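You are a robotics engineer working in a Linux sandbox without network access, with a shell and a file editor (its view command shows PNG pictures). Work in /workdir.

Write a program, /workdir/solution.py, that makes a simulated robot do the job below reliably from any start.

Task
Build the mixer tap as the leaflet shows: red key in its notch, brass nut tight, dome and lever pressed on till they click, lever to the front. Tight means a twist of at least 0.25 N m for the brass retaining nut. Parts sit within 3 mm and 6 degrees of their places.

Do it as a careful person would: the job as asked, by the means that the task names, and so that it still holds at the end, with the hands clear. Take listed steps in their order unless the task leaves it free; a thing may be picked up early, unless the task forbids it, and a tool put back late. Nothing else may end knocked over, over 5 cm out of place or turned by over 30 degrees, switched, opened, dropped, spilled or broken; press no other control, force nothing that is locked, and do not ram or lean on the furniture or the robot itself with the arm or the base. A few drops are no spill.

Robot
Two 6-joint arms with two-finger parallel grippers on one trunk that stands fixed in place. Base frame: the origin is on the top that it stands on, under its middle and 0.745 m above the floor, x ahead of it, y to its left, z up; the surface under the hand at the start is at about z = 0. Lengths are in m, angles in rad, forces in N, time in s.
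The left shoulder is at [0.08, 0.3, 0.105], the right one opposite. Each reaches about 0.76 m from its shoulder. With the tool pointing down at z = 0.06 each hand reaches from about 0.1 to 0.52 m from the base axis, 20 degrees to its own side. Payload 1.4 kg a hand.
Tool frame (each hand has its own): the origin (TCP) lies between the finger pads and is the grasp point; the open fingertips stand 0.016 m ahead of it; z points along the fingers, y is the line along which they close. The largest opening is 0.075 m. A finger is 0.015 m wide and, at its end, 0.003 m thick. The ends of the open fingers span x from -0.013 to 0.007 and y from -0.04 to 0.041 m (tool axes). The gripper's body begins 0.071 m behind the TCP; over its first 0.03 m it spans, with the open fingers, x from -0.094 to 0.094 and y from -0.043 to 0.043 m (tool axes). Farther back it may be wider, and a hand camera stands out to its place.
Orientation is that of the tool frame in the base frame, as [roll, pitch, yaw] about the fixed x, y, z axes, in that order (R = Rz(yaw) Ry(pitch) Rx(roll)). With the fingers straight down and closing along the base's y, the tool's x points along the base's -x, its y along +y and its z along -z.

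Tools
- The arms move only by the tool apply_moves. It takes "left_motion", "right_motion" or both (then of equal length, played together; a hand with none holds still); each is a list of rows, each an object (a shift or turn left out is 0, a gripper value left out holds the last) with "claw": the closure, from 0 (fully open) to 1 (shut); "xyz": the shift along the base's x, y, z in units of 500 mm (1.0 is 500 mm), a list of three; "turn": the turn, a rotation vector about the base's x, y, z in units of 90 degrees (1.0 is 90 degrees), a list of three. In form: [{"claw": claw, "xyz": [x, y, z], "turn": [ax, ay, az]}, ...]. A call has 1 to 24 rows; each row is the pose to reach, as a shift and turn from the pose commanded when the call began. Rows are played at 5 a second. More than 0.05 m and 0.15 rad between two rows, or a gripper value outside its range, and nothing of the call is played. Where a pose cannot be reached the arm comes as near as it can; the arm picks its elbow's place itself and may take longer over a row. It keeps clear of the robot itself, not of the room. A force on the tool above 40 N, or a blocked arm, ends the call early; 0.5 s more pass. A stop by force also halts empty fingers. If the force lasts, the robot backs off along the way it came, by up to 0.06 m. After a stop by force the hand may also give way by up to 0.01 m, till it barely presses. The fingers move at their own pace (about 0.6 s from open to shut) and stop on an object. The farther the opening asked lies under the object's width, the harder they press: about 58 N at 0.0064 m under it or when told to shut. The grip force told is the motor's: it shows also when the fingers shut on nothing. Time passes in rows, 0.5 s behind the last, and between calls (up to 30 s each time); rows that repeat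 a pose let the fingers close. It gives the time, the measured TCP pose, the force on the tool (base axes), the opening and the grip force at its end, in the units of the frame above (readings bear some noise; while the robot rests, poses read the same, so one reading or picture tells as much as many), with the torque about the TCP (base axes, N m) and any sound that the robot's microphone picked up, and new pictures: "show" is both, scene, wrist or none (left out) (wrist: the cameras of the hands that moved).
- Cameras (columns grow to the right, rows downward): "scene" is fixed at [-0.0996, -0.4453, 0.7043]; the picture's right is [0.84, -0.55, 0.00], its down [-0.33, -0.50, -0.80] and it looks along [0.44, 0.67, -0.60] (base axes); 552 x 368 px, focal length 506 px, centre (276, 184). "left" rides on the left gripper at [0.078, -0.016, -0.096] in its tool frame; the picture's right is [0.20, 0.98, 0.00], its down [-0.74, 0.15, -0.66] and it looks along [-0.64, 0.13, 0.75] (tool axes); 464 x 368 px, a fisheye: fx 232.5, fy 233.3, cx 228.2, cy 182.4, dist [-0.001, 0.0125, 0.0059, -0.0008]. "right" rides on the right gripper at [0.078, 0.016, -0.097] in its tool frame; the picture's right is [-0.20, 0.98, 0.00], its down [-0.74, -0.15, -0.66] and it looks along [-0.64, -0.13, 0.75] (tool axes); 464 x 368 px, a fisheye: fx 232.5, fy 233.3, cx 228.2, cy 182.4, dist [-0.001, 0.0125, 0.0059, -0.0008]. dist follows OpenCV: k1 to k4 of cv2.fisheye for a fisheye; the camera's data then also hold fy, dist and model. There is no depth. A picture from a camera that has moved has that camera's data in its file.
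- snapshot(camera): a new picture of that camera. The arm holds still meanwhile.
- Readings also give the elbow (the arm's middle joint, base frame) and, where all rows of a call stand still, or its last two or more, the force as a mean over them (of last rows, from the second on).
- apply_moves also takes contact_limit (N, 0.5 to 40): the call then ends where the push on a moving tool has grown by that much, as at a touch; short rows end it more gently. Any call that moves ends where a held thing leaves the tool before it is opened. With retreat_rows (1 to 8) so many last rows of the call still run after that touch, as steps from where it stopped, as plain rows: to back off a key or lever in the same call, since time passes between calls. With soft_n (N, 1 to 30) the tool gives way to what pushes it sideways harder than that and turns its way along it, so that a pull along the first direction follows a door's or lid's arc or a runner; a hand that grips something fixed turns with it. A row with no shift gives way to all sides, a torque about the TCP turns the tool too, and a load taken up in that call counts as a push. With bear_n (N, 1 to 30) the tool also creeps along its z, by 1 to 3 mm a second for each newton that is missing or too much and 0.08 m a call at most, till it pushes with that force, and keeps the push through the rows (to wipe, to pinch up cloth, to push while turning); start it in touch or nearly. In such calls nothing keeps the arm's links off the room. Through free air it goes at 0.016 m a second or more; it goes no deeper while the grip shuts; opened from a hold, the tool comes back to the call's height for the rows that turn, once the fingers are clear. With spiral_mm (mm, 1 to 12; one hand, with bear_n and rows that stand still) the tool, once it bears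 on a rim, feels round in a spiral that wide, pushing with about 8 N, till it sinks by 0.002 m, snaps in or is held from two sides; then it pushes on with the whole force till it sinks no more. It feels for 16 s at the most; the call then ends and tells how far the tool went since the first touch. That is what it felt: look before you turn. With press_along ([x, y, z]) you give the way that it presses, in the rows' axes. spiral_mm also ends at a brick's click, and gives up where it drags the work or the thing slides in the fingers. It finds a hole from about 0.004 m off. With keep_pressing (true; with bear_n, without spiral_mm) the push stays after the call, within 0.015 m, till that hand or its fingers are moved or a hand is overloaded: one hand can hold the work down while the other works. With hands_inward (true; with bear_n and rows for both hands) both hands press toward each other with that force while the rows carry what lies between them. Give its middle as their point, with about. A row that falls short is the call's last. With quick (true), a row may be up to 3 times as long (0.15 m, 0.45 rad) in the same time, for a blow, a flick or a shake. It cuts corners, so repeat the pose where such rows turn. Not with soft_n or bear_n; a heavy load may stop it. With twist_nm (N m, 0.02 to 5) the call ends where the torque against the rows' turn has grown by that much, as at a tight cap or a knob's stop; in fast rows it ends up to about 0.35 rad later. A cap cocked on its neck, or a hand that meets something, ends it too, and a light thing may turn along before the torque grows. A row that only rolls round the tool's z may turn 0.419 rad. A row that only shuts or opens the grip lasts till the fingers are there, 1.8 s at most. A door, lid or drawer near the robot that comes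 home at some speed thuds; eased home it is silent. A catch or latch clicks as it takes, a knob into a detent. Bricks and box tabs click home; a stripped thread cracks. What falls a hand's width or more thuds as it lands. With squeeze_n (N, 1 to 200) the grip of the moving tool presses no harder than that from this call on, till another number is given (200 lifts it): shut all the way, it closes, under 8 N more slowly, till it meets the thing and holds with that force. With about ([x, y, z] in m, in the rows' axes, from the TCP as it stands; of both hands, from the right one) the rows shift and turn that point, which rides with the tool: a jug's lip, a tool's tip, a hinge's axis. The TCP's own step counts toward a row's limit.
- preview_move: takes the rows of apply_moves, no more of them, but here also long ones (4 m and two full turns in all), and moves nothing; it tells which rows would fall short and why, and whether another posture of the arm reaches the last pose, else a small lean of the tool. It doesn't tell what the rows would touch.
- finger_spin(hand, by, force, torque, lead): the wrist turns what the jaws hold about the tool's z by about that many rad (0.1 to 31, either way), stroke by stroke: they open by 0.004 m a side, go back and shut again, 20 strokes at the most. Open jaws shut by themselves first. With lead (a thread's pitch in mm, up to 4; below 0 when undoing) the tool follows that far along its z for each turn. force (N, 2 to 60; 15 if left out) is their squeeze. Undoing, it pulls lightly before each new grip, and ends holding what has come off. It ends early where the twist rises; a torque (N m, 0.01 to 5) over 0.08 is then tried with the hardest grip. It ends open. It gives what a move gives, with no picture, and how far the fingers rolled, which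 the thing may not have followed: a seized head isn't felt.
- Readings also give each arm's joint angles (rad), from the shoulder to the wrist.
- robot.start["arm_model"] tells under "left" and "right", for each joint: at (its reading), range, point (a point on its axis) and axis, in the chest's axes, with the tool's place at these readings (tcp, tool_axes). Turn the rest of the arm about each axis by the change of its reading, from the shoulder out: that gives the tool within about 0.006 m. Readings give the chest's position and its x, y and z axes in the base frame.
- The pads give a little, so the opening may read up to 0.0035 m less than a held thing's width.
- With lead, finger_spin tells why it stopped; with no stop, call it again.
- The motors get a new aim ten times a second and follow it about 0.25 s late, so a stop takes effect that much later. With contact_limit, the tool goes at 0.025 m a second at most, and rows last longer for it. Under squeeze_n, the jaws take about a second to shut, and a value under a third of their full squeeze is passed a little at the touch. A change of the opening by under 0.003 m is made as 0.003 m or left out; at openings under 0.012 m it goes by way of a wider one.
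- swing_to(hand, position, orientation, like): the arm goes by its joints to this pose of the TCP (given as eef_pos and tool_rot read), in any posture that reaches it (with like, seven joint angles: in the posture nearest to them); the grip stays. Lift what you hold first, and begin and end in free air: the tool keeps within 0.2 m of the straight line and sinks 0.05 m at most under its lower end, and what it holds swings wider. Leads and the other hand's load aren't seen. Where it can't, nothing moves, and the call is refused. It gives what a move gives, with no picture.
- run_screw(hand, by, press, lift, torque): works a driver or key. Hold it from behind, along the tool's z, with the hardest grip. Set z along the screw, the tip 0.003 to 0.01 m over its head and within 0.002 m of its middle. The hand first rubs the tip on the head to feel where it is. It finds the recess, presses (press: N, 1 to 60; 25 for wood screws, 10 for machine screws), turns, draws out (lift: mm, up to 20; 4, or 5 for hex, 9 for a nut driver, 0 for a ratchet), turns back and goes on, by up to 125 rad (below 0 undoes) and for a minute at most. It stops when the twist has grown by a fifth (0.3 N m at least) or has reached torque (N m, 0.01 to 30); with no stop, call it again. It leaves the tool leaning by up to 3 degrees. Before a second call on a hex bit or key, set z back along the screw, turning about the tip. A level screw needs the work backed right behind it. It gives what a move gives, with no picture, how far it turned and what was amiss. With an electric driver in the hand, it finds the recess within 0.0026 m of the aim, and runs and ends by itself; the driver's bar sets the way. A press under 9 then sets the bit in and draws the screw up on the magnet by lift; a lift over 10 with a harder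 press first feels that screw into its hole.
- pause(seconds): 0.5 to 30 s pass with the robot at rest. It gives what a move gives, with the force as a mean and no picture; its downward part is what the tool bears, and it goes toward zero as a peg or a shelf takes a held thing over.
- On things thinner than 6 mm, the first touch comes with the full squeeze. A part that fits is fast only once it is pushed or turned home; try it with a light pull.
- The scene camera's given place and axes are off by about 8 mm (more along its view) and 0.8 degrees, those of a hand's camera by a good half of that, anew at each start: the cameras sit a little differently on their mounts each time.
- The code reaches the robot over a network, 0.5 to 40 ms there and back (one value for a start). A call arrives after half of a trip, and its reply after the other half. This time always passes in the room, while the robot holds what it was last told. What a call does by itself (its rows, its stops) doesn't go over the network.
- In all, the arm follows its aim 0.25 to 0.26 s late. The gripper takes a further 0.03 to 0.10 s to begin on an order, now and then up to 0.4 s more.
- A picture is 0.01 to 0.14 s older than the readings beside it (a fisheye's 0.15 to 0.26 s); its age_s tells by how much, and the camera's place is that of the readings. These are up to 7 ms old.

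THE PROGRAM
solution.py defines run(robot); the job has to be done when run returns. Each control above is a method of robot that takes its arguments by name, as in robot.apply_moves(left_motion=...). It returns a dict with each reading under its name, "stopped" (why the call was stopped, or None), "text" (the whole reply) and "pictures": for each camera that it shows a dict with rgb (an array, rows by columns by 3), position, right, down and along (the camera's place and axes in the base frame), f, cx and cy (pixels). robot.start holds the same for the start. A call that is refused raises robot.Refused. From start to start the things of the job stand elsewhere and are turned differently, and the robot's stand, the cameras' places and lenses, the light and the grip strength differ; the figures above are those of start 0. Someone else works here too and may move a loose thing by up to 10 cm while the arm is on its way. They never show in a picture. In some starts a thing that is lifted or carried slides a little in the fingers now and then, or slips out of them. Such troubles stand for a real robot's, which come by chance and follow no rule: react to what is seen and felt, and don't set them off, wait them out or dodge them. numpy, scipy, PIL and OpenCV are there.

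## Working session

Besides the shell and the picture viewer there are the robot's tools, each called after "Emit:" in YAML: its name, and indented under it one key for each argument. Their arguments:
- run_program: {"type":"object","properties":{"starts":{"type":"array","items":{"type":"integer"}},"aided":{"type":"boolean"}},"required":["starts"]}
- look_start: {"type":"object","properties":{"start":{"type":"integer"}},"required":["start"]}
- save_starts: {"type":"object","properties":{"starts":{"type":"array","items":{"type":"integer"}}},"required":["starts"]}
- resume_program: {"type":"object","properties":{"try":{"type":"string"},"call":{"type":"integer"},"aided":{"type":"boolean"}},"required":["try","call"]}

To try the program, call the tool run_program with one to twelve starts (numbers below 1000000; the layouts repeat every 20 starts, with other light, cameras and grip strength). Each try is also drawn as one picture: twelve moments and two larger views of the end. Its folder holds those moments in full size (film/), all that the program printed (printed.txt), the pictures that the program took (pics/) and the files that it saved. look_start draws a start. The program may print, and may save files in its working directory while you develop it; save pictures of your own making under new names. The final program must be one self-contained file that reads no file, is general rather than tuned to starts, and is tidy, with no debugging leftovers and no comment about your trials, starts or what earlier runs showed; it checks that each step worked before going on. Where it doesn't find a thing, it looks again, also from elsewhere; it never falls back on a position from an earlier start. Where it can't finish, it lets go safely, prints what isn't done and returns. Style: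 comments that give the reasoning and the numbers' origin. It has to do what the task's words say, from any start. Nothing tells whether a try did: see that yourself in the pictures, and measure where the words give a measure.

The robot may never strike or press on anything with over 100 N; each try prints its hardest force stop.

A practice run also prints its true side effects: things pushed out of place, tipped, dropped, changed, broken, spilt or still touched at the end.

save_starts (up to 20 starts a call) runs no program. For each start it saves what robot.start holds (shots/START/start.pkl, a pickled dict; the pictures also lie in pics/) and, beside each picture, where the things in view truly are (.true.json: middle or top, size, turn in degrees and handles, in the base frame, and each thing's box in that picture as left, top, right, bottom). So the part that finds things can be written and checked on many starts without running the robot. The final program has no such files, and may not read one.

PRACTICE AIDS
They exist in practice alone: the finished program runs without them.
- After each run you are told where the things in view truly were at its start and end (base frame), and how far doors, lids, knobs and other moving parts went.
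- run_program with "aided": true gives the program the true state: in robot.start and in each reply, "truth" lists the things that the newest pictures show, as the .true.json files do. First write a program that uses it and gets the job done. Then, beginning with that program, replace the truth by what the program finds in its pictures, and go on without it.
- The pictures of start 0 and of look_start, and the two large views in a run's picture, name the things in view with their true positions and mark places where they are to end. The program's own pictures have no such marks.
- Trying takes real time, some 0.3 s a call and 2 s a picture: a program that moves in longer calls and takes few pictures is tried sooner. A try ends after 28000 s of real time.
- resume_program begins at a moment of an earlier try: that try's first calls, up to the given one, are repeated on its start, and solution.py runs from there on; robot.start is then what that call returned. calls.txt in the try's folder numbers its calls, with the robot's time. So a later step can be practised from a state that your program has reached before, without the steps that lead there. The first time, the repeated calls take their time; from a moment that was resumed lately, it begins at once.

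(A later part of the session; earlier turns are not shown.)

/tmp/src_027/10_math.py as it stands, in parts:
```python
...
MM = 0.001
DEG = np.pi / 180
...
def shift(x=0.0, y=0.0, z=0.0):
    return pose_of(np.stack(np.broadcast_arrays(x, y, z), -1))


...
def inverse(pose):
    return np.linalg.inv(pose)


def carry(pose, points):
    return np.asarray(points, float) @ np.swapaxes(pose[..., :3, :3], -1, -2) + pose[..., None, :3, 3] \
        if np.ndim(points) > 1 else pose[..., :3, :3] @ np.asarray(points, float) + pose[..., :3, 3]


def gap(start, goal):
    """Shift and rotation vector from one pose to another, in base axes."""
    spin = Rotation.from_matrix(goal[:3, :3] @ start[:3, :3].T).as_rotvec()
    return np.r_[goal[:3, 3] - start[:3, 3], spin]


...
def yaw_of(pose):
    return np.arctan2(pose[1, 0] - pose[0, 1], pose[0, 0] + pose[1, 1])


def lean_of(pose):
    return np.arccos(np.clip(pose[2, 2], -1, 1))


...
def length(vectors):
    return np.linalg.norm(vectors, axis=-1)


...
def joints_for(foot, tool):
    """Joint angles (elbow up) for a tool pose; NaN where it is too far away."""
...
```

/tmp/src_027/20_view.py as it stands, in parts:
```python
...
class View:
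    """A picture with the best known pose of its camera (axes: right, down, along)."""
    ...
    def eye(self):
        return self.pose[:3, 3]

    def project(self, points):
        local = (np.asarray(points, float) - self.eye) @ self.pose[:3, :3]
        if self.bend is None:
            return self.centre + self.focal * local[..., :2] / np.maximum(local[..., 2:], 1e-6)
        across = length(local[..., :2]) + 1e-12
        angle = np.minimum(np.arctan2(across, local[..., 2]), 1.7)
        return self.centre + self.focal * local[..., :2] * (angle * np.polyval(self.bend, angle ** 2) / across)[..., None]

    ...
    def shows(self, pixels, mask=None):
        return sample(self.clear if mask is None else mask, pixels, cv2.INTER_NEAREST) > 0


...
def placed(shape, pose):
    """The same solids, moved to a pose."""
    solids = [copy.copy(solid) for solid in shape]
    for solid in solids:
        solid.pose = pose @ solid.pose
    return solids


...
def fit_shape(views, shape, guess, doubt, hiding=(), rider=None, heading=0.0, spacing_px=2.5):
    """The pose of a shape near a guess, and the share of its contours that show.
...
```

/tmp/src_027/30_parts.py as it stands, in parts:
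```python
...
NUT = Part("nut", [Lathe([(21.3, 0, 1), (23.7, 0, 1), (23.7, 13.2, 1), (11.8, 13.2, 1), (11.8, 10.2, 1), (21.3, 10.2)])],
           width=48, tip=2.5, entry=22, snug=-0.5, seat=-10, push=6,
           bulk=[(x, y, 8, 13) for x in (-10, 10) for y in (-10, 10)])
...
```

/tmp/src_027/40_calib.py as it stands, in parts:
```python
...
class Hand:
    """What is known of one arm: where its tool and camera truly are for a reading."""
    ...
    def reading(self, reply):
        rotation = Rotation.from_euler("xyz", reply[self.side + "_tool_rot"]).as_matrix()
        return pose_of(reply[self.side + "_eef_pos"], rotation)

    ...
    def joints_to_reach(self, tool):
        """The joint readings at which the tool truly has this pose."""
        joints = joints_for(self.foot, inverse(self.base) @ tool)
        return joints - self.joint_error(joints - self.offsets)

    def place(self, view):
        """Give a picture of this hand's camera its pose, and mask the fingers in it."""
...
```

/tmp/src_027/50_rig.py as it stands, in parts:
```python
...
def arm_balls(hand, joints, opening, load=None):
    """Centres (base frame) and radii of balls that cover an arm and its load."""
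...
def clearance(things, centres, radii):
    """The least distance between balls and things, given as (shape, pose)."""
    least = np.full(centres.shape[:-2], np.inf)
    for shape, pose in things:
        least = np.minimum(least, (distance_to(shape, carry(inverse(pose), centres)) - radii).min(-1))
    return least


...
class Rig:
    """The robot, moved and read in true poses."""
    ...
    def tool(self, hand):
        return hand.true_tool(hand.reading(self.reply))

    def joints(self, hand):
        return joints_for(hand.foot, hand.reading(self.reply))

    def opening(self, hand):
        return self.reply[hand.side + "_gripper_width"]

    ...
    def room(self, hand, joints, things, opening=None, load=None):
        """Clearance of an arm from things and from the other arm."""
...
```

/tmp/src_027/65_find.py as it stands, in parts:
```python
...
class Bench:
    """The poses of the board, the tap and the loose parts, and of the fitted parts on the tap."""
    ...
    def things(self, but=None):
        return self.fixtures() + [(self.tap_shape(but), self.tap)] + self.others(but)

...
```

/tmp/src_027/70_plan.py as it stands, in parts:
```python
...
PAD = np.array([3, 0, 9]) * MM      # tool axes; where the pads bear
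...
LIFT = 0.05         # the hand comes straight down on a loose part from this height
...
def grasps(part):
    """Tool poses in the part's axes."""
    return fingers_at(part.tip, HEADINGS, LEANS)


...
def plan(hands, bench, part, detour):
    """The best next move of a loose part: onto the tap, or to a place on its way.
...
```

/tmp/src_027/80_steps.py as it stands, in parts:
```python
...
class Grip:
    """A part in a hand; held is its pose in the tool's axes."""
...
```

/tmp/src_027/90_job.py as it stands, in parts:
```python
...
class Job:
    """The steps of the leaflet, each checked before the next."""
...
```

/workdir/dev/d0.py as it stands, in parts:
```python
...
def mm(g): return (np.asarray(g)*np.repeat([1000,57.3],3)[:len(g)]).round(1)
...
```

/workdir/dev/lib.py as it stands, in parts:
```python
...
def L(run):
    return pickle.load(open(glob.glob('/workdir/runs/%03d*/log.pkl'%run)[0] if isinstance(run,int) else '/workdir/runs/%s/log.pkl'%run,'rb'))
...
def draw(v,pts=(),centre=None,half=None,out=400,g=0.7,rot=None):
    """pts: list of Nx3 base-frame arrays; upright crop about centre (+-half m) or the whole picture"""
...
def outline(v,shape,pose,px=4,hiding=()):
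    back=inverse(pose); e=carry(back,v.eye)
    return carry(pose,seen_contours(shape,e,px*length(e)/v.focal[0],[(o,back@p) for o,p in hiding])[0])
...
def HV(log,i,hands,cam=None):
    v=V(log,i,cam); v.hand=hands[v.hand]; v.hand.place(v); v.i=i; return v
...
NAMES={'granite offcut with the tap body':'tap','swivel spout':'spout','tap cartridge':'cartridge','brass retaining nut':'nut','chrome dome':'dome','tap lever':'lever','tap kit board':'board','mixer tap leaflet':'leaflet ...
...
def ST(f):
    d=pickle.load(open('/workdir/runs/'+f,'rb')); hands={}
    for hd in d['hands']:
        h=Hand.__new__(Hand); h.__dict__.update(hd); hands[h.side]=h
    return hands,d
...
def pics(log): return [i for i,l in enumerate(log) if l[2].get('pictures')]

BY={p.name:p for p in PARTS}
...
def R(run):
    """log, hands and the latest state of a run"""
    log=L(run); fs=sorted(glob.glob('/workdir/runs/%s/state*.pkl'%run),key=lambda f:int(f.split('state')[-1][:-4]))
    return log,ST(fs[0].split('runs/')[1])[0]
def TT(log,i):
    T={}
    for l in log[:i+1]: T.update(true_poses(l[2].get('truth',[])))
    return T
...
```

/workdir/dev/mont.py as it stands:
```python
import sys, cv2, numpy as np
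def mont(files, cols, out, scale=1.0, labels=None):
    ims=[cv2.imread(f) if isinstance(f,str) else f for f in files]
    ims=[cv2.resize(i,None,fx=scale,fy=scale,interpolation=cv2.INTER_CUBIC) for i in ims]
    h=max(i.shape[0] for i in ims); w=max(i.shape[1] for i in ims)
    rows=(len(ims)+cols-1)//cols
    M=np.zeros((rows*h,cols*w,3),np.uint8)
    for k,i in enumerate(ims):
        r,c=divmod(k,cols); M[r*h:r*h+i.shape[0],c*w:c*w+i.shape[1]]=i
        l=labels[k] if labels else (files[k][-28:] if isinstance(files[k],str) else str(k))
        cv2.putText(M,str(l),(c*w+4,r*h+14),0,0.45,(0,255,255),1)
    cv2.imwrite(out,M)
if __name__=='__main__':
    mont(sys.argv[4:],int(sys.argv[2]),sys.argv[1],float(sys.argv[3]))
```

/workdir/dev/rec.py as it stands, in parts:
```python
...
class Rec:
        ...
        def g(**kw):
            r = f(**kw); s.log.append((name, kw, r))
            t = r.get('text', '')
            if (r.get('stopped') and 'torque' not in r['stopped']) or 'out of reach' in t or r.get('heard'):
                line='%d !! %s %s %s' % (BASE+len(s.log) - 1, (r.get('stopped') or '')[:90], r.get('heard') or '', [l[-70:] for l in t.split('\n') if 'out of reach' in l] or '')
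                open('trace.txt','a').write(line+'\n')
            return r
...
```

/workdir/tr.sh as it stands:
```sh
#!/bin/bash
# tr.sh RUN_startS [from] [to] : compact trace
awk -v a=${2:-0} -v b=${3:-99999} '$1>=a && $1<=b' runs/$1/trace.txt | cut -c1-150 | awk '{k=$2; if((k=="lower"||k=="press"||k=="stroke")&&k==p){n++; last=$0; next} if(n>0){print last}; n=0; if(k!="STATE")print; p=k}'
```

View /workdir/runs/027_start0/film.png

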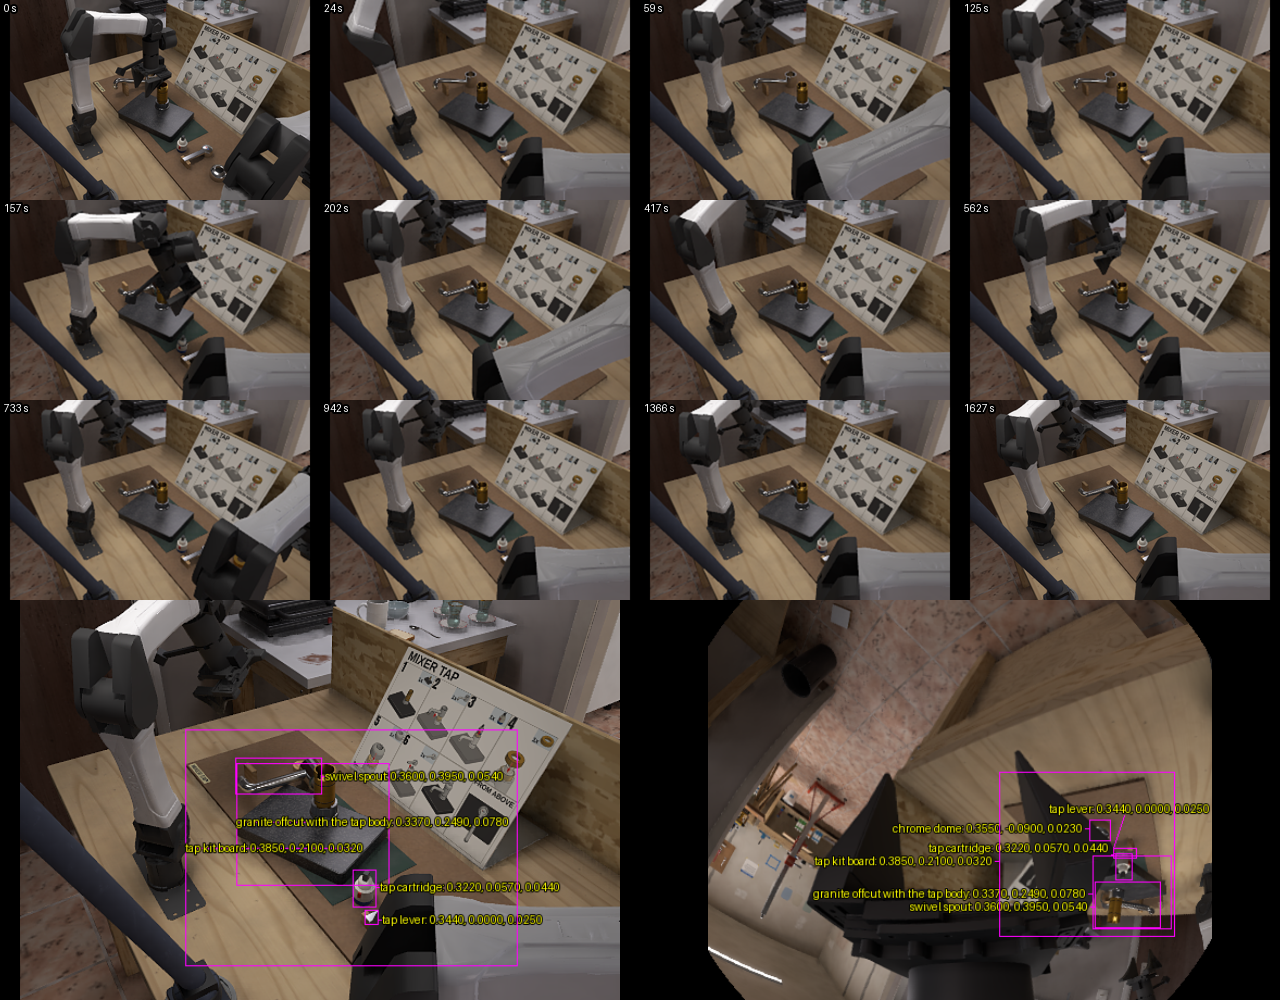

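```bash
cd /workdir; for d in runs/027_start* runs/026_start*; do echo "$d $(stat -c '%y' $d/solution.py | cut -c12-19) $(stat -c '%y' $d/printed.txt | cut -c12-19) $(ls -l --time-style=+%H:%M:%S $d/pics | sed -n '2p' | awk '{print $6}') $(grep real $d/printed.txt) $(tail -1 $d/calls.txt)"; done; nproc; df -h /workdir | tail -1; du -sh runs
```

```text
runs/027_start0 03:52:36 04:38:49 00:00:00 real 2771 s 333 1627.4 s apply_moves
runs/027_start1 03:52:34 04:14:30 00:00:00 real 1316 s 465 670.1 s apply_moves
runs/027_start11 03:53:14 04:16:17 00:00:00 real 1382 s 446 662.3 s apply_moves
runs/027_start12 03:53:17 04:17:05 00:00:00 real 1427 s 479 723.4 s apply_moves
runs/027_start18 03:52:56 04:18:47 00:00:00 real 1550 s 544 812.7 s apply_moves
runs/027_start19 03:52:53 04:02:35 00:00:00 real 581 s 126 199.1 s apply_moves
runs/027_start3 03:52:36 04:16:50 00:00:00 real 1453 s 514 707.7 s apply_moves
runs/027_start5 03:52:57 04:17:25 00:00:00 real 1467 s 464 717.3 s apply_moves
runs/027_start6 03:53:16 04:15:21 00:00:00 real 1325 s 427 683.2 s apply_moves
runs/027_start7 03:52:36 04:10:44 00:00:00 real 1087 s 326 686.6 s apply_moves
runs/027_start8 03:52:54 04:51:37 00:00:00 real 3523 s 1379 2190.0 s apply_moves
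runs/027_start9 03:53:18 04:17:11 00:00:00 real 1432 s 474 766.8 s apply_moves
runs/026_start1 02:47:06 02:58:38 00:00:00 real 691 s 317 421.2 s apply_moves
runs/026_start10 02:47:12 03:03:28 00:00:00 real 976 s 493 668.1 s apply_moves
runs/026_start13 02:47:11 03:01:27 00:00:00 real 855 s 418 567.1 s apply_moves
runs/026_start18 02:47:36 02:56:08 00:00:00 real 512 s 286 525.7 s apply_moves
runs/026_start4 02:47:06 03:01:53 00:00:00 real 886 s 446 632.9 s apply_moves
runs/026_start6 02:47:37 03:00:58 00:00:00 real 800 s 329 470.5 s apply_moves
2
/dev/vda        252G  3.3G   78G   5% /
1.9G	runs
```

```bash
cd /workdir; cat > dev/a0.py <<'E'
exec(open('/workdir/dev/lib.py').read())
log,hands=R('027_start0')
ims=[]
for i in [p for p in pics(log) if 55<p<102]:
    v=HV(log,i,hands)
    c=np.array([0.36,0.395,0.04])
    if v.shows(v.project(c)) and length(v.eye-c)<0.45: ims.append(draw(v,[],c,0.14,out=330))
log,hands=R('026_start18')
for i in range(110,118):
    r=log[i][2]; print(i,len(log[i][1].get('left_motion') or log[i][1].get('right_motion')),r['left_eef_pos'],r['right_eef_pos'],r['stopped'],[(t['centre'],t['yaw'],t['tilt']) for t in r.get('truth',[]) if 'cartr' in t['name']])
c=TT(log,len(log)-1)['cartridge'][:3,3]+[0,0,.03]
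for i in [p for p in pics(log) if 114<p]:
    v=HV(log,i,hands)
    if v.shows(v.project(c)) and length(v.eye-c)<0.35: ims.append(draw(v,[],c,0.08,out=330))
print(len(ims))
ims=ims[:12]
while len(ims)%4: ims.append(ims[0]*0)
cv2.imwrite('viz/a.png',np.vstack([np.hstack(ims[k:k+4]) for k in range(0,len(ims),4)]))
E
OMP_NUM_THREADS=1 python3 dev/a0.py
```

```text
110 1 [0.46, -0.0393, 0.0738] [0.3099, -0.5016, 0.2365] None [([0.453, -0.05, 0.043], -90.0, 0)]
111 2 [0.4619, -0.0415, 0.0807] [0.3099, -0.5016, 0.2364] None [([0.455, -0.059, 0.045], -90.0, 0)]
112 2 [0.4559, -0.0307, 0.114] [0.3099, -0.5016, 0.2364] None [([0.449, -0.047, 0.078], -89.0, 2)]
113 2 [0.4556, -0.0311, 0.1144] [0.3099, -0.5016, 0.2364] None [([0.449, -0.047, 0.078], -89.0, 2)]
114 19 [0.4148, 0.0185, 0.2243] [0.3096, -0.5019, 0.2364] stopped in row 6 (left hand): the held thing left the tool; the commanded pose is now the measured one [([0.415, 0.025, 0.043], -48.0, 52)]
115 19 [0.3123, 0.5022, 0.2369] [0.3098, -0.5017, 0.2364] None [([0.415, 0.025, 0.043], -48.0, 52)]
116 2 [0.3122, 0.5016, 0.2365] [0.3098, -0.5017, 0.2364] None [([0.415, 0.025, 0.043], -48.0, 52)]
117 15 [0.2804, 0.0731, 0.2198] [0.3097, -0.5018, 0.2364] None [([0.415, 0.025, 0.043], -48.0, 52)]
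13
```

View /workdir/viz/a.png

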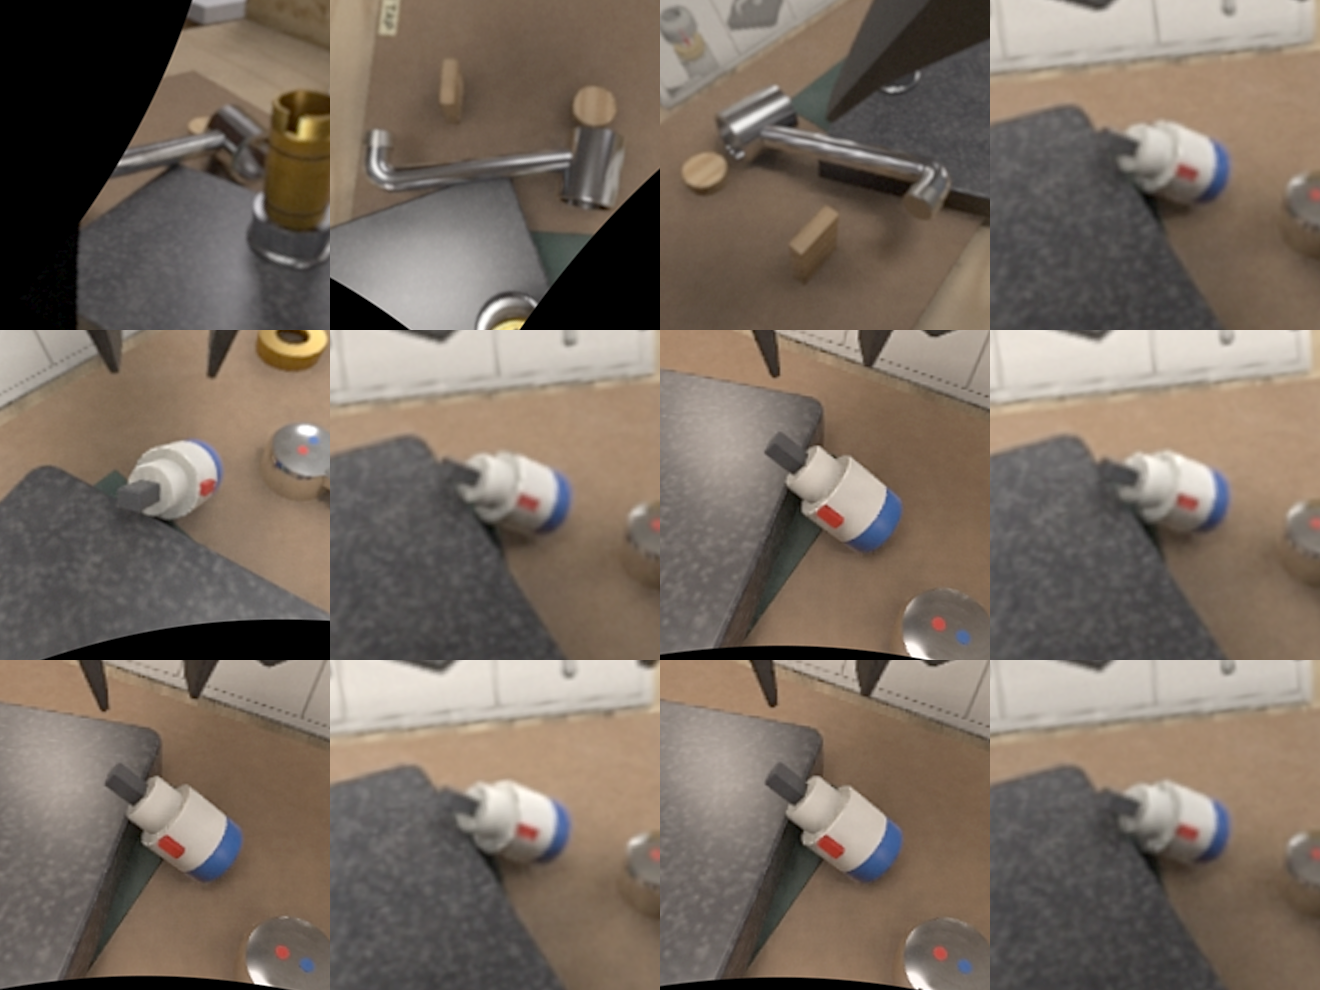

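```bash
cd /workdir
./tr.sh 027_start18 470 600 | cut -c1-170 | tail -32; cat > dev/a7.py <<'E'
exec(open('/workdir/dev/lib.py').read())
for run,a,b in (('027_start7',55,62),('027_start8',158,170),('027_start0',50,55)):
    log=L(run)
    for i in range(a,b): r=log[i][2]; print(run,i,r['time_s'],r['left_gripper_width'],r['left_grip_force'])
for s in (0,1,3,5,6,7,8,9,11,12,18,19):
    log=L('027_start%d'%s); hs={h:Hand(h,log[0][2]) for h in('left','right')}
    e=np.array([[joints_for(h.foot,h.reading(l[2]))[2] for h in hs.values()] for l in log[33:]])
    low=[(i+33,round(np.nanmin(x),2)) for i,x in enumerate(e) if np.nanmin(x)<-0.8]
    print(s,len(low),low[::max(1,len(low)//8)])
    # grip force dips
    d=[(i,l[2][h+'_grip_force'],l[2][h+'_gripper_width']) for i,l in enumerate(log) if i for h in hs if log[i-1][2][h+'_grip_force']>30 and l[2][h+'_grip_force']<25 and not any('claw' in x for x in l[1].get(h+'_motion') or [])]
    print('   dips',d)
E
OMP_NUM_THREADS=1 python3 dev/a7.py
```

```text
494 held [-2 0.2 1.6 -1.4 4.2 -3.2] 0.61 T([0.154, -0.042, 0.059], -2.0, 1, 0.042)
496 held [-0 -0 -0.3 0.4 -1.1 0.8] 0.57 T([0.324, 0.11, 0.225], 9.0, 5, 0.203)
496 see tap [0.1 -0.5 0 -0 -0.3 0.6] 0.61
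501 held [0 0.1 0.1 0.1 -0.3 0.3] 0.56 T([0.328, 0.11, 0.203], 10.0, 4, 0.184)
501 see tap [-0.2 -0.4 -0 -0 0 0] 0.58
505 held [-0 0 0.3 0.1 -0.6 0.4] 0.57 T([0.328, 0.11, 0.196], 10.0, 3, 0.177)
505 see tap [0.1 0.3 0.1 -0 -0.1 0.1] 0.57
510 lower [0.9 -0 33.9 0 -0.1 0.4] [1.8 -1 1.2] T([0.329, 0.11, 0.194], 11.0, 3, 0.175)
512 lower [-0.2 0.1 33.3 -0.1 -0.4 0.1] [-2.1 0.3 1] T([0.328, 0.111, 0.193], 11.0, 3, 0.175)
513 dab [0.7 -1.3 33.9 0 0.3 0] [1 -0.4 2.5] [0.5 -1] T([0.329, 0.109, 0.194], 11.0, 2, 0.176)
514 dab [-0.8 1.6 32 0.2 0.6 0.1] [0.9 -0.8 0.3] [-0.5 1.5] T([0.327, 0.112, 0.191], 11.0, 1, 0.174)
515 dab [0 0 33 -0.2 -0.2 -0.2] [0.6 0.3 2.3] [0.75 0.75] T([0.328, 0.111, 0.192], 11.0, 2, 0.175)
516 dab [-0.4 0.4 32.6 -0.3 -0.2 -0.3] [4.1 -0.9 3.9] [0.5 1.25] T([0.328, 0.111, 0.192], 11.0, 2, 0.174)
517 dab [-0.8 0.2 32.3 0.3 0.5 0.3] [1.4 -0.1 2.1] [-0.5 -1.5] T([0.329, 0.111, 0.191], 11.0, 1, 0.175)
518 dab [1.7 -2.8 33.8 -0.4 -0.6 -0.1] [1.1 -0.3 4.4] [-0.5 -1.5] T([0.331, 0.109, 0.193], 11.0, 1, 0.176)
519 dab [-0.4 -0.8 32.6 0.2 -0.2 0.1] [1.8 1.1 2.8] [-0.5 -1.5] T([0.329, 0.111, 0.191], 11.0, 1, 0.175)
520 dab [-0.3 1.6 31.5 0.3 0.6 0.2] [0.8 -1.1 0.7] [0.75 1.25] T([0.328, 0.112, 0.19], 11.0, 0, 0.173)
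521 dab [2.1 0.4 33.4 -0.1 -0.1 -0] [2.4 -0.8 3.9] [1.25 0.25] T([0.33, 0.111, 0.192], 11.0, 1, 0.176)
522 dab [1.2 -2.2 33.5 -0.2 -0.6 -0.1] [1.4 1.4 3.7] [0 -2.25] T([0.33, 0.11, 0.192], 11.0, 1, 0.175)
523 dab [0.2 0.2 32.1 0.3 0.4 -0.1] [0.2 -1.1 3.9] [1 1] T([0.329, 0.111, 0.19], 11.0, 1, 0.173)
524 dab [-0.1 -1 32.4 -0.4 0 -0] [1.1 -0.1 1.6] [-0.25 -2] T([0.329, 0.111, 0.19], 11.0, 1, 0.174)
525 dab [-0.3 1.3 31.1 0.1 -0.1 0.2] [3 -1.6 4.5] [1 1.5] T([0.328, 0.112, 0.189], 11.0, 1, 0.171)
526 lower [-0.3 0.1 30.7 -0 -0.3 0.1] [1 -0.6 2.7] T([0.327, 0.112, 0.189], 11.0, 1, 0.172)
528 lower [-0.4 0.6 20.7 0.6 0.9 -0] [-1.3 0.3 -0.9] T([0.327, 0.112, 0.178], 11.0, 2, 0.16)
529 press [-1.2 -0.2 20 -0 0.2 -0.1] [1.1 -0.4 1.3] 0.00 T([0.327, 0.112, 0.178], 11.0, 1, 0.161)
535 press [0.3 0 18.2 0.1 -0 0] [-2.9 1.2 18.1] 15.00 T([0.327, 0.112, 0.177], 11.0, 1, 0.16)
536 !!  snap 
536 press [0.3 0.3 16.7 0.1 0 0] [-1.5 0.9 18.1] 15.00 T([0.327, 0.112, 0.177], 11.0, 0, 0.161)
540 see tap [0.2 0.2 -0.7 0 -0.1 -0] 0.62
540 on tap lever [0.5 0 17.8 0.4 0.7 -2.7] 0.65 T([0.327, 0.112, 0.177], 11.0, 0, 0.162)
543 see tap [-5.9 -0.4 4.7 0.4 -0.8 0.1] 0.54
543 spout yaw 0.65 0.51
027_start7 55 124.7 0.0514 54.2
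027_start7 56 125.4 0.0514 54.1
027_start7 57 126.2 0.0514 53.7
027_start7 58 126.9 0.0514 53.8
027_start7 59 127.7 0.0511 51.5
027_start7 60 128.4 0.0507 51.5
027_start7 61 129.1 0.0507 51.5
027_start8 158 285.5 0.0283 0.0
027_start8 159 286.6 0.0099 51.9
027_start8 160 287.6 0.0099 52.2
027_start8 161 288.5 0.0099 52.4
027_start8 162 291.7 0.0099 52.0
027_start8 163 292.6 0.0099 52.9
027_start8 164 295.9 0.0099 52.0
027_start8 165 296.8 0.0099 52.3
027_start8 166 299.9 0.0099 52.0
027_start8 167 300.7 0.0099 52.2
027_start8 168 301.6 0.0099 51.9
027_start8 169 304.9 0.0099 51.8
027_start0 50 137.9 0.0699 0.0
027_start0 51 139.1 0.0508 58.0
027_start0 52 140.0 0.0508 57.8
027_start0 53 140.9 0.0508 57.9
027_start0 54 146.3 0.0 37.1
0 26 [(66, np.float64(-0.91)), (81, np.float64(-0.95)), (112, np.float64(-0.9)), (157, np.float64(-0.81)), (172, np.float64(-0.91)), (206, np.float64(-0.94)), (250, np.float64(-0.94)), (265, np.float64(-0.9)), (306, np.float64(-0.98))]
   dips []
1 0 []
   dips []
3 5 [(185, np.float64(-0.87)), (186, np.float64(-0.88)), (219, np.float64(-0.82)), (220, np.float64(-0.82)), (221, np.float64(-0.83))]
   dips []
5 5 [(108, np.float64(-0.81)), (117, np.float64(-0.92)), (118, np.float64(-0.92)), (131, np.float64(-0.95)), (132, np.float64(-0.95))]
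   dips []
6 65 [(262, np.float64(-1.15)), (270, np.float64(-0.95)), (278, np.float64(-0.89)), (386, np.float64(-0.95)), (394, np.float64(-0.82)), (402, np.float64(-1.18)), (410, np.float64(-1.15)), (418, np.float64(-1.22)), (426, np.float64(-1.3))]
   dips []
7 24 [(118, np.float64(-0.98)), (133, np.float64(-0.91)), (168, np.float64(-0.95)), (191, np.float64(-1.0)), (226, np.float64(-0.92)), (241, np.float64(-0.9)), (276, np.float64(-0.99)), (299, np.float64(-0.93))]
   dips []
8 28 [(148, np.float64(-0.8)), (211, np.float64(-0.91)), (233, np.float64(-0.94)), (245, np.float64(-0.94)), (664, np.float64(-0.94)), (679, np.float64(-0.92)), (992, np.float64(-0.97)), (1300, np.float64(-0.94)), (1345, np.float64(-0.91)), (1360, np.float64(-0.93))]
   dips []
9 4 [(122, np.float64(-0.93)), (123, np.float64(-0.94)), (136, np.float64(-0.92)), (137, np.float64(-0.92))]
   dips []
11 6 [(107, np.float64(-0.84)), (108, np.float64(-0.84)), (189, np.float64(-0.92)), (190, np.float64(-0.92)), (201, np.float64(-0.89)), (202, np.float64(-0.89))]
   dips []
12 29 [(107, np.float64(-0.88)), (200, np.float64(-0.86)), (237, np.float64(-0.83)), (364, np.float64(-0.98)), (367, np.float64(-1.01)), (370, np.float64(-0.83)), (373, np.float64(-0.87)), (376, np.float64(-0.83)), (379, np.float64(-0.8)), (400, np.float64(-1.08))]
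   dips []
18 37 [(89, np.float64(-0.93)), (214, np.float64(-1.09)), (288, np.float64(-1.14)), (292, np.float64(-1.13)), (296, np.float64(-1.1)), (300, np.float64(-1.05)), (304, np.float64(-0.92)), (308, np.float64(-0.8)), (326, np.float64(-1.21)), (445, np.float64(-0.88))]
   dips []
19 24 [(102, np.float64(-1.09)), (105, np.float64(-1.12)), (108, np.float64(-1.09)), (111, np.float64(-1.1)), (114, np.float64(-1.08)), (117, np.float64(-1.14)), (120, np.float64(-1.09)), (123, np.float64(-1.13))]
   dips []
```

```bash
cd /workdir; cat > dev/theld.py <<'E'
exec(open('/workdir/dev/lib.py').read())
import os
def cases():
    out=[]
    for run in sorted(glob.glob('/workdir/runs/027_start*')):
        run=run.split('/')[-1]; log=None
        for f in sorted(glob.glob('/workdir/runs/%s/state*.pkl'%run),key=lambda f:int(f.split('state')[-1][:-4])):
            hands,d=ST(f.split('runs/')[1])
            if d['tag']!='taken': continue
            n=int(f.split('state')[-1][:-4]); log=log or L(run)
            side,name,held=d['grip']; vs=[]
            for i in [p for p in pics(log) if p>n][:3]:
                t=[t for t in log[i][2]['truth'] if NAMES.get(t['name'])==name]
                if side in log[i][2]['pictures'] and t and abs(log[i][2][side+'_gripper_width']-BY[name].width)<0.003:
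                    vs.append(({'pictures':{side:log[i][2]['pictures'][side]},**{k:v for k,v in log[i][2].items() if k.startswith(side)}},t[0],i))
            if vs: out.append((run,hands[side].__dict__,name,held,vs))
    return out
f='/workdir/dev/cache/held.pkl'
if not os.path.exists(f): pickle.dump(cases(),open(f,'wb'))
C=pickle.load(open(f,'rb'))
def view_of(hd,r):
    h=Hand.__new__(Hand); h.__dict__.update(hd)
    v=View(r['pictures'][h.side]); v.hand,v.reading,v.opening=h,h.reading(r),r[h.side+'_gripper_width']; h.place(v); return v
def est(part,held,v,piv,sx,sz,yaw):
    heading=np.arctan2(-held[1,0],held[1,1])
    h=(inverse(held)@np.r_[PAD,1])[2] if piv[0] else 0
    pose,s=fit_shape([v],placed(part.shape,shift(z=-h)),held@shift(z=h),[sx*MM,0.3*MM,sz*MM,0.3*DEG,piv[1]*DEG,yaw*DEG*bool(part.limb)],rider=lambda v:v.tool,heading=heading)
    return pose@shift(z=-h),s
if __name__=='__main__':
  for run,hd,name,held0,vs in C:
    if name not in sys.argv[1:]: continue
    part=BY[name]; V_=[view_of(hd,r) for r,t,i in vs]
    line='%-12s %-9s T tilt %s yaw %s |'%(run,name,[t['tilt'] for r,t,i in vs],[t['yaw'] for r,t,i in vs][-1])
    for args in (((0,1.3),1,1,2),((1,3),1,1,2),((1,5),0.7,1.5,2)):
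        held=held0; res=[]
        for v in V_:
            held,s=est(part,held,v,*args); res.append(np.degrees(lean_of(v.tool@held)))
        line+=' %s %.0f %.2f |'%(' '.join('%.1f'%x for x in res),np.degrees(yaw_of(v.tool@held)),s)
    print(line,flush=True)
E
OMP_NUM_THREADS=1 python3 dev/theld.py cartridge lever
```

```text
027_start1   cartridge T tilt [1, 0, 1] yaw 145.0 | 0.4 0.4 0.3 146 0.47 | 0.5 0.6 2.1 146 0.50 | 0.5 0.6 2.2 146 0.50 |
027_start1   lever     T tilt [5, 2, 1] yaw 146.0 | 1.5 3.0 2.7 145 0.59 | 6.4 0.3 1.7 145 0.57 | 6.4 0.3 1.6 145 0.57 |
027_start11  cartridge T tilt [1, 1, 2] yaw -91.0 | 1.2 0.6 0.1 -91 0.53 | 1.3 1.2 0.5 -91 0.51 | 1.3 1.2 0.5 -91 0.50 |
027_start11  lever     T tilt [2, 2, 3] yaw -91.0 | 0.5 0.5 0.4 -91 0.57 | 0.5 0.4 0.3 -91 0.57 | 0.4 0.9 0.5 -91 0.56 |
027_start12  cartridge T tilt [0, 1, 2] yaw 56.0 | 1.2 0.5 0.2 55 0.57 | 1.6 0.7 0.2 55 0.57 | 1.6 0.6 0.2 55 0.57 |
027_start12  lever     T tilt [2, 1, 1] yaw 56.0 | 0.7 0.4 0.5 55 0.62 | 0.7 0.4 0.4 55 0.63 | 0.7 0.5 0.5 55 0.63 |
027_start18  cartridge T tilt [1, 1, 3] yaw 15.0 | 1.1 0.9 5.4 15 0.46 | 1.6 2.2 1.5 15 0.49 | 1.6 1.9 1.9 15 0.48 |
027_start18  lever     T tilt [5, 4, 3] yaw 10.0 | 1.9 0.8 1.1 14 0.57 | 2.9 2.5 2.9 12 0.59 | 3.2 2.7 2.9 12 0.59 |
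027_start3   cartridge T tilt [1, 1, 1] yaw -124.0 | 1.0 0.8 0.5 -123 0.47 | 0.5 1.4 1.0 -123 0.50 | 0.4 1.8 1.0 -123 0.50 |
027_start3   lever     T tilt [1, 0, 0] yaw -124.0 | 1.0 0.4 0.2 -125 0.54 | 1.0 1.6 0.2 -125 0.55 | 1.1 0.3 0.2 -125 0.54 |
027_start5   cartridge T tilt [1, 1, 1] yaw -3.0 | 0.6 0.8 0.7 -2 0.56 | 0.3 1.2 0.9 -2 0.55 | 0.2 1.3 1.0 -2 0.55 |
027_start5   lever     T tilt [1, 1, 1] yaw -4.0 | 1.2 0.7 1.0 -4 0.57 | 1.9 1.3 1.7 -5 0.58 | 1.9 1.4 1.9 -5 0.59 |
027_start6   cartridge T tilt [1, 0, 1] yaw -45.0 | 1.0 0.3 0.8 -45 0.55 | 1.1 0.8 1.1 -45 0.55 | 1.0 1.1 1.3 -45 0.55 |
027_start8   cartridge T tilt [4, 4, 4] yaw -16.0 | 0.4 0.4 1.0 -16 0.45 | 0.7 0.8 1.1 -16 0.45 | 0.7 0.7 0.9 -16 0.45 |
027_start9   cartridge T tilt [2, 2, 1] yaw 106.0 | 0.5 1.5 0.8 106 0.45 | 1.3 2.1 1.2 106 0.46 | 1.3 2.2 1.2 106 0.46 |
027_start9   lever     T tilt [1, 1, 1] yaw 107.0 | 0.9 0.1 0.3 106 0.67 | 1.1 0.2 0.5 106 0.67 | 1.2 0.1 0.3 106 0.67 |
```

```bash
cd /workdir; cat > dev/a8.py <<'E'
import sys; sys.argv=['']
src=open('/workdir/dev/theld.py').read().split("if __name__")[0]; exec(src)
ims=[]
for run,hd,name,held0,vs in C:
    if name=='cartridge' and run in('027_start8','027_start12','027_start18'):
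        part=BY[name]
        for r,t,i in vs[-1:]:
            v=view_of(hd,r); held,s=est(part,held0,v,(1,3),1,1,2)
            pose=v.tool@held
            print(run,t['centre'],t['tilt'],carry(pose,[0,-0.0015,0.0337]),np.degrees(np.arctan2(-held[1,0],held[1,1])),mm(gap(np.eye(4),inverse(held))), v.opening)
            c=carry(pose,[0,0,0.03])
            ims+=[draw(v,[],c,0.05,out=440),draw(v,[outline(v,part.shape,pose)],c,0.05,out=440)]
cv2.imwrite('viz/a.png',np.vstack([np.hstack(ims[0::2]),np.hstack(ims[1::2])]))
E
OMP_NUM_THREADS=1 python3 dev/a8.py
```

```text
027_start12 [0.302, 0.169, 0.184] 2 [0.3043 0.1659 0.1821] -90.00206624500427 [  0.1   6.3  71.7 111.2 111.2 -28.5] 0.008
027_start18 [0.319, 0.15, 0.184] 3 [0.3188 0.1498 0.1841] 0.006155001750293129 [ -4.5  -0.3  69.9   0.1 141.7   0.3] 0.0099
027_start8 [0.392, 0.204, 0.179] 4 [0.393  0.2039 0.1812] 0.0018985362632778253 [ -1.4  -0.1  71.9  -0.1 149.4  -0.2] 0.0099
```

View /workdir/viz/a.png

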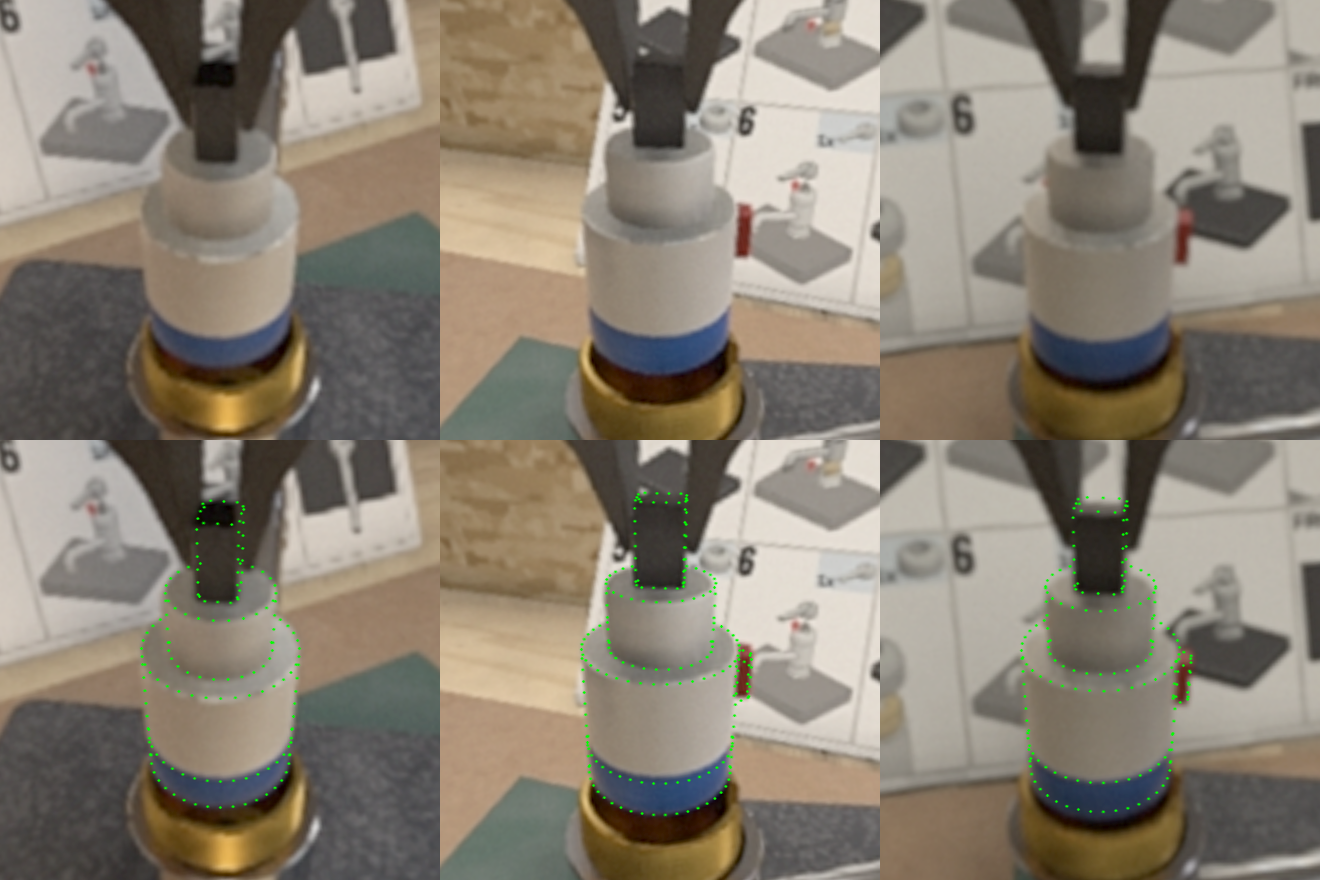

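```bash
cd /workdir; cat > dev/fake.py <<'E'
def fake_job(run,n,call=None):
    """a Job as it stood at a saved state, without a robot"""
    hands,d=ST('%s/state%d.pkl'%(run,n)); log=L(run)
    job=Job.__new__(Job); rig=job.rig=Rig.__new__(Rig); rig.reply=log[call or n][2]; rig.rng=np.random.default_rng(0); rig.hands=list(hands.values()); rig.lead=d['lead']; rig.clicked=False
    b=job.bench=Bench(); b.board=d['board']; b.tap=d['tap']; b.loose={BY[k]:v for k,v in d['loose'].items()}; b.fitted={BY[k]:v for k,v in d['fitted'].items()}
    job.done=[BY[k] for k in d['done']]; job.turned=d['turned']; g=d['grip']; job.grip=g and Grip(rig,hands[g[0]],BY[g[1]],*g[2:])
    return job,log
def trace(*a): pass
def mark(*a): pass
E
cat > dev/a8b.py <<'E'
exec(open('/workdir/dev/lib.py').read()); exec(open('/workdir/dev/fake.py').read())
job,log=fake_job('027_start8',198,199); rig,b=job.rig,job.bench
m=plan(rig.hands,b,NUT,4); h=m.hand
goal=h.joints_to_reach(b.loose[NUT]@shift(z=LIFT)@m.grasp)
print(rig.joints(h),goal,rig.room(h,np.array([rig.joints(h),goal]),b.things()))
P=np.linspace(rig.joints(h),goal,12); print(rig.room(h,P,b.things())*1000)
for t in b.things(): print((clearance([t],*arm_balls(h,P,rig.opening(h)))*1000).round())
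E
OMP_NUM_THREADS=1 python3 dev/a8b.py
```

```text
[-0.2572  0.0177 -0.1953 -0.3389 -0.0357 -0.0143] [-0.7664  0.926  -0.8866 -0.5288 -0.0346  0.0112] [0.058  0.0096]
[57.9896 48.3259 50.4144 63.2991 72.9937 64.0969 63.494  39.3609 17.5131  7.6847 -2.5694  9.6396]
[169. 168. 165. 168. 164. 159. 155. 150. 132. 112.  91.  69.]
[219. 204. 185. 167. 151. 135. 121. 109.  99.  90.  82.  60.]
[58. 48. 50. 63. 73. 64. 63. 39. 18.  8. -3. 10.]
[320. 297. 272. 247. 220. 193. 165. 138. 113.  86.  63.  44.]
[306. 287. 267. 245. 222. 199. 174. 150. 125. 101.  79.  64.]
[325. 319. 309. 298. 286. 273. 259. 245. 230. 215. 200. 186.]
```

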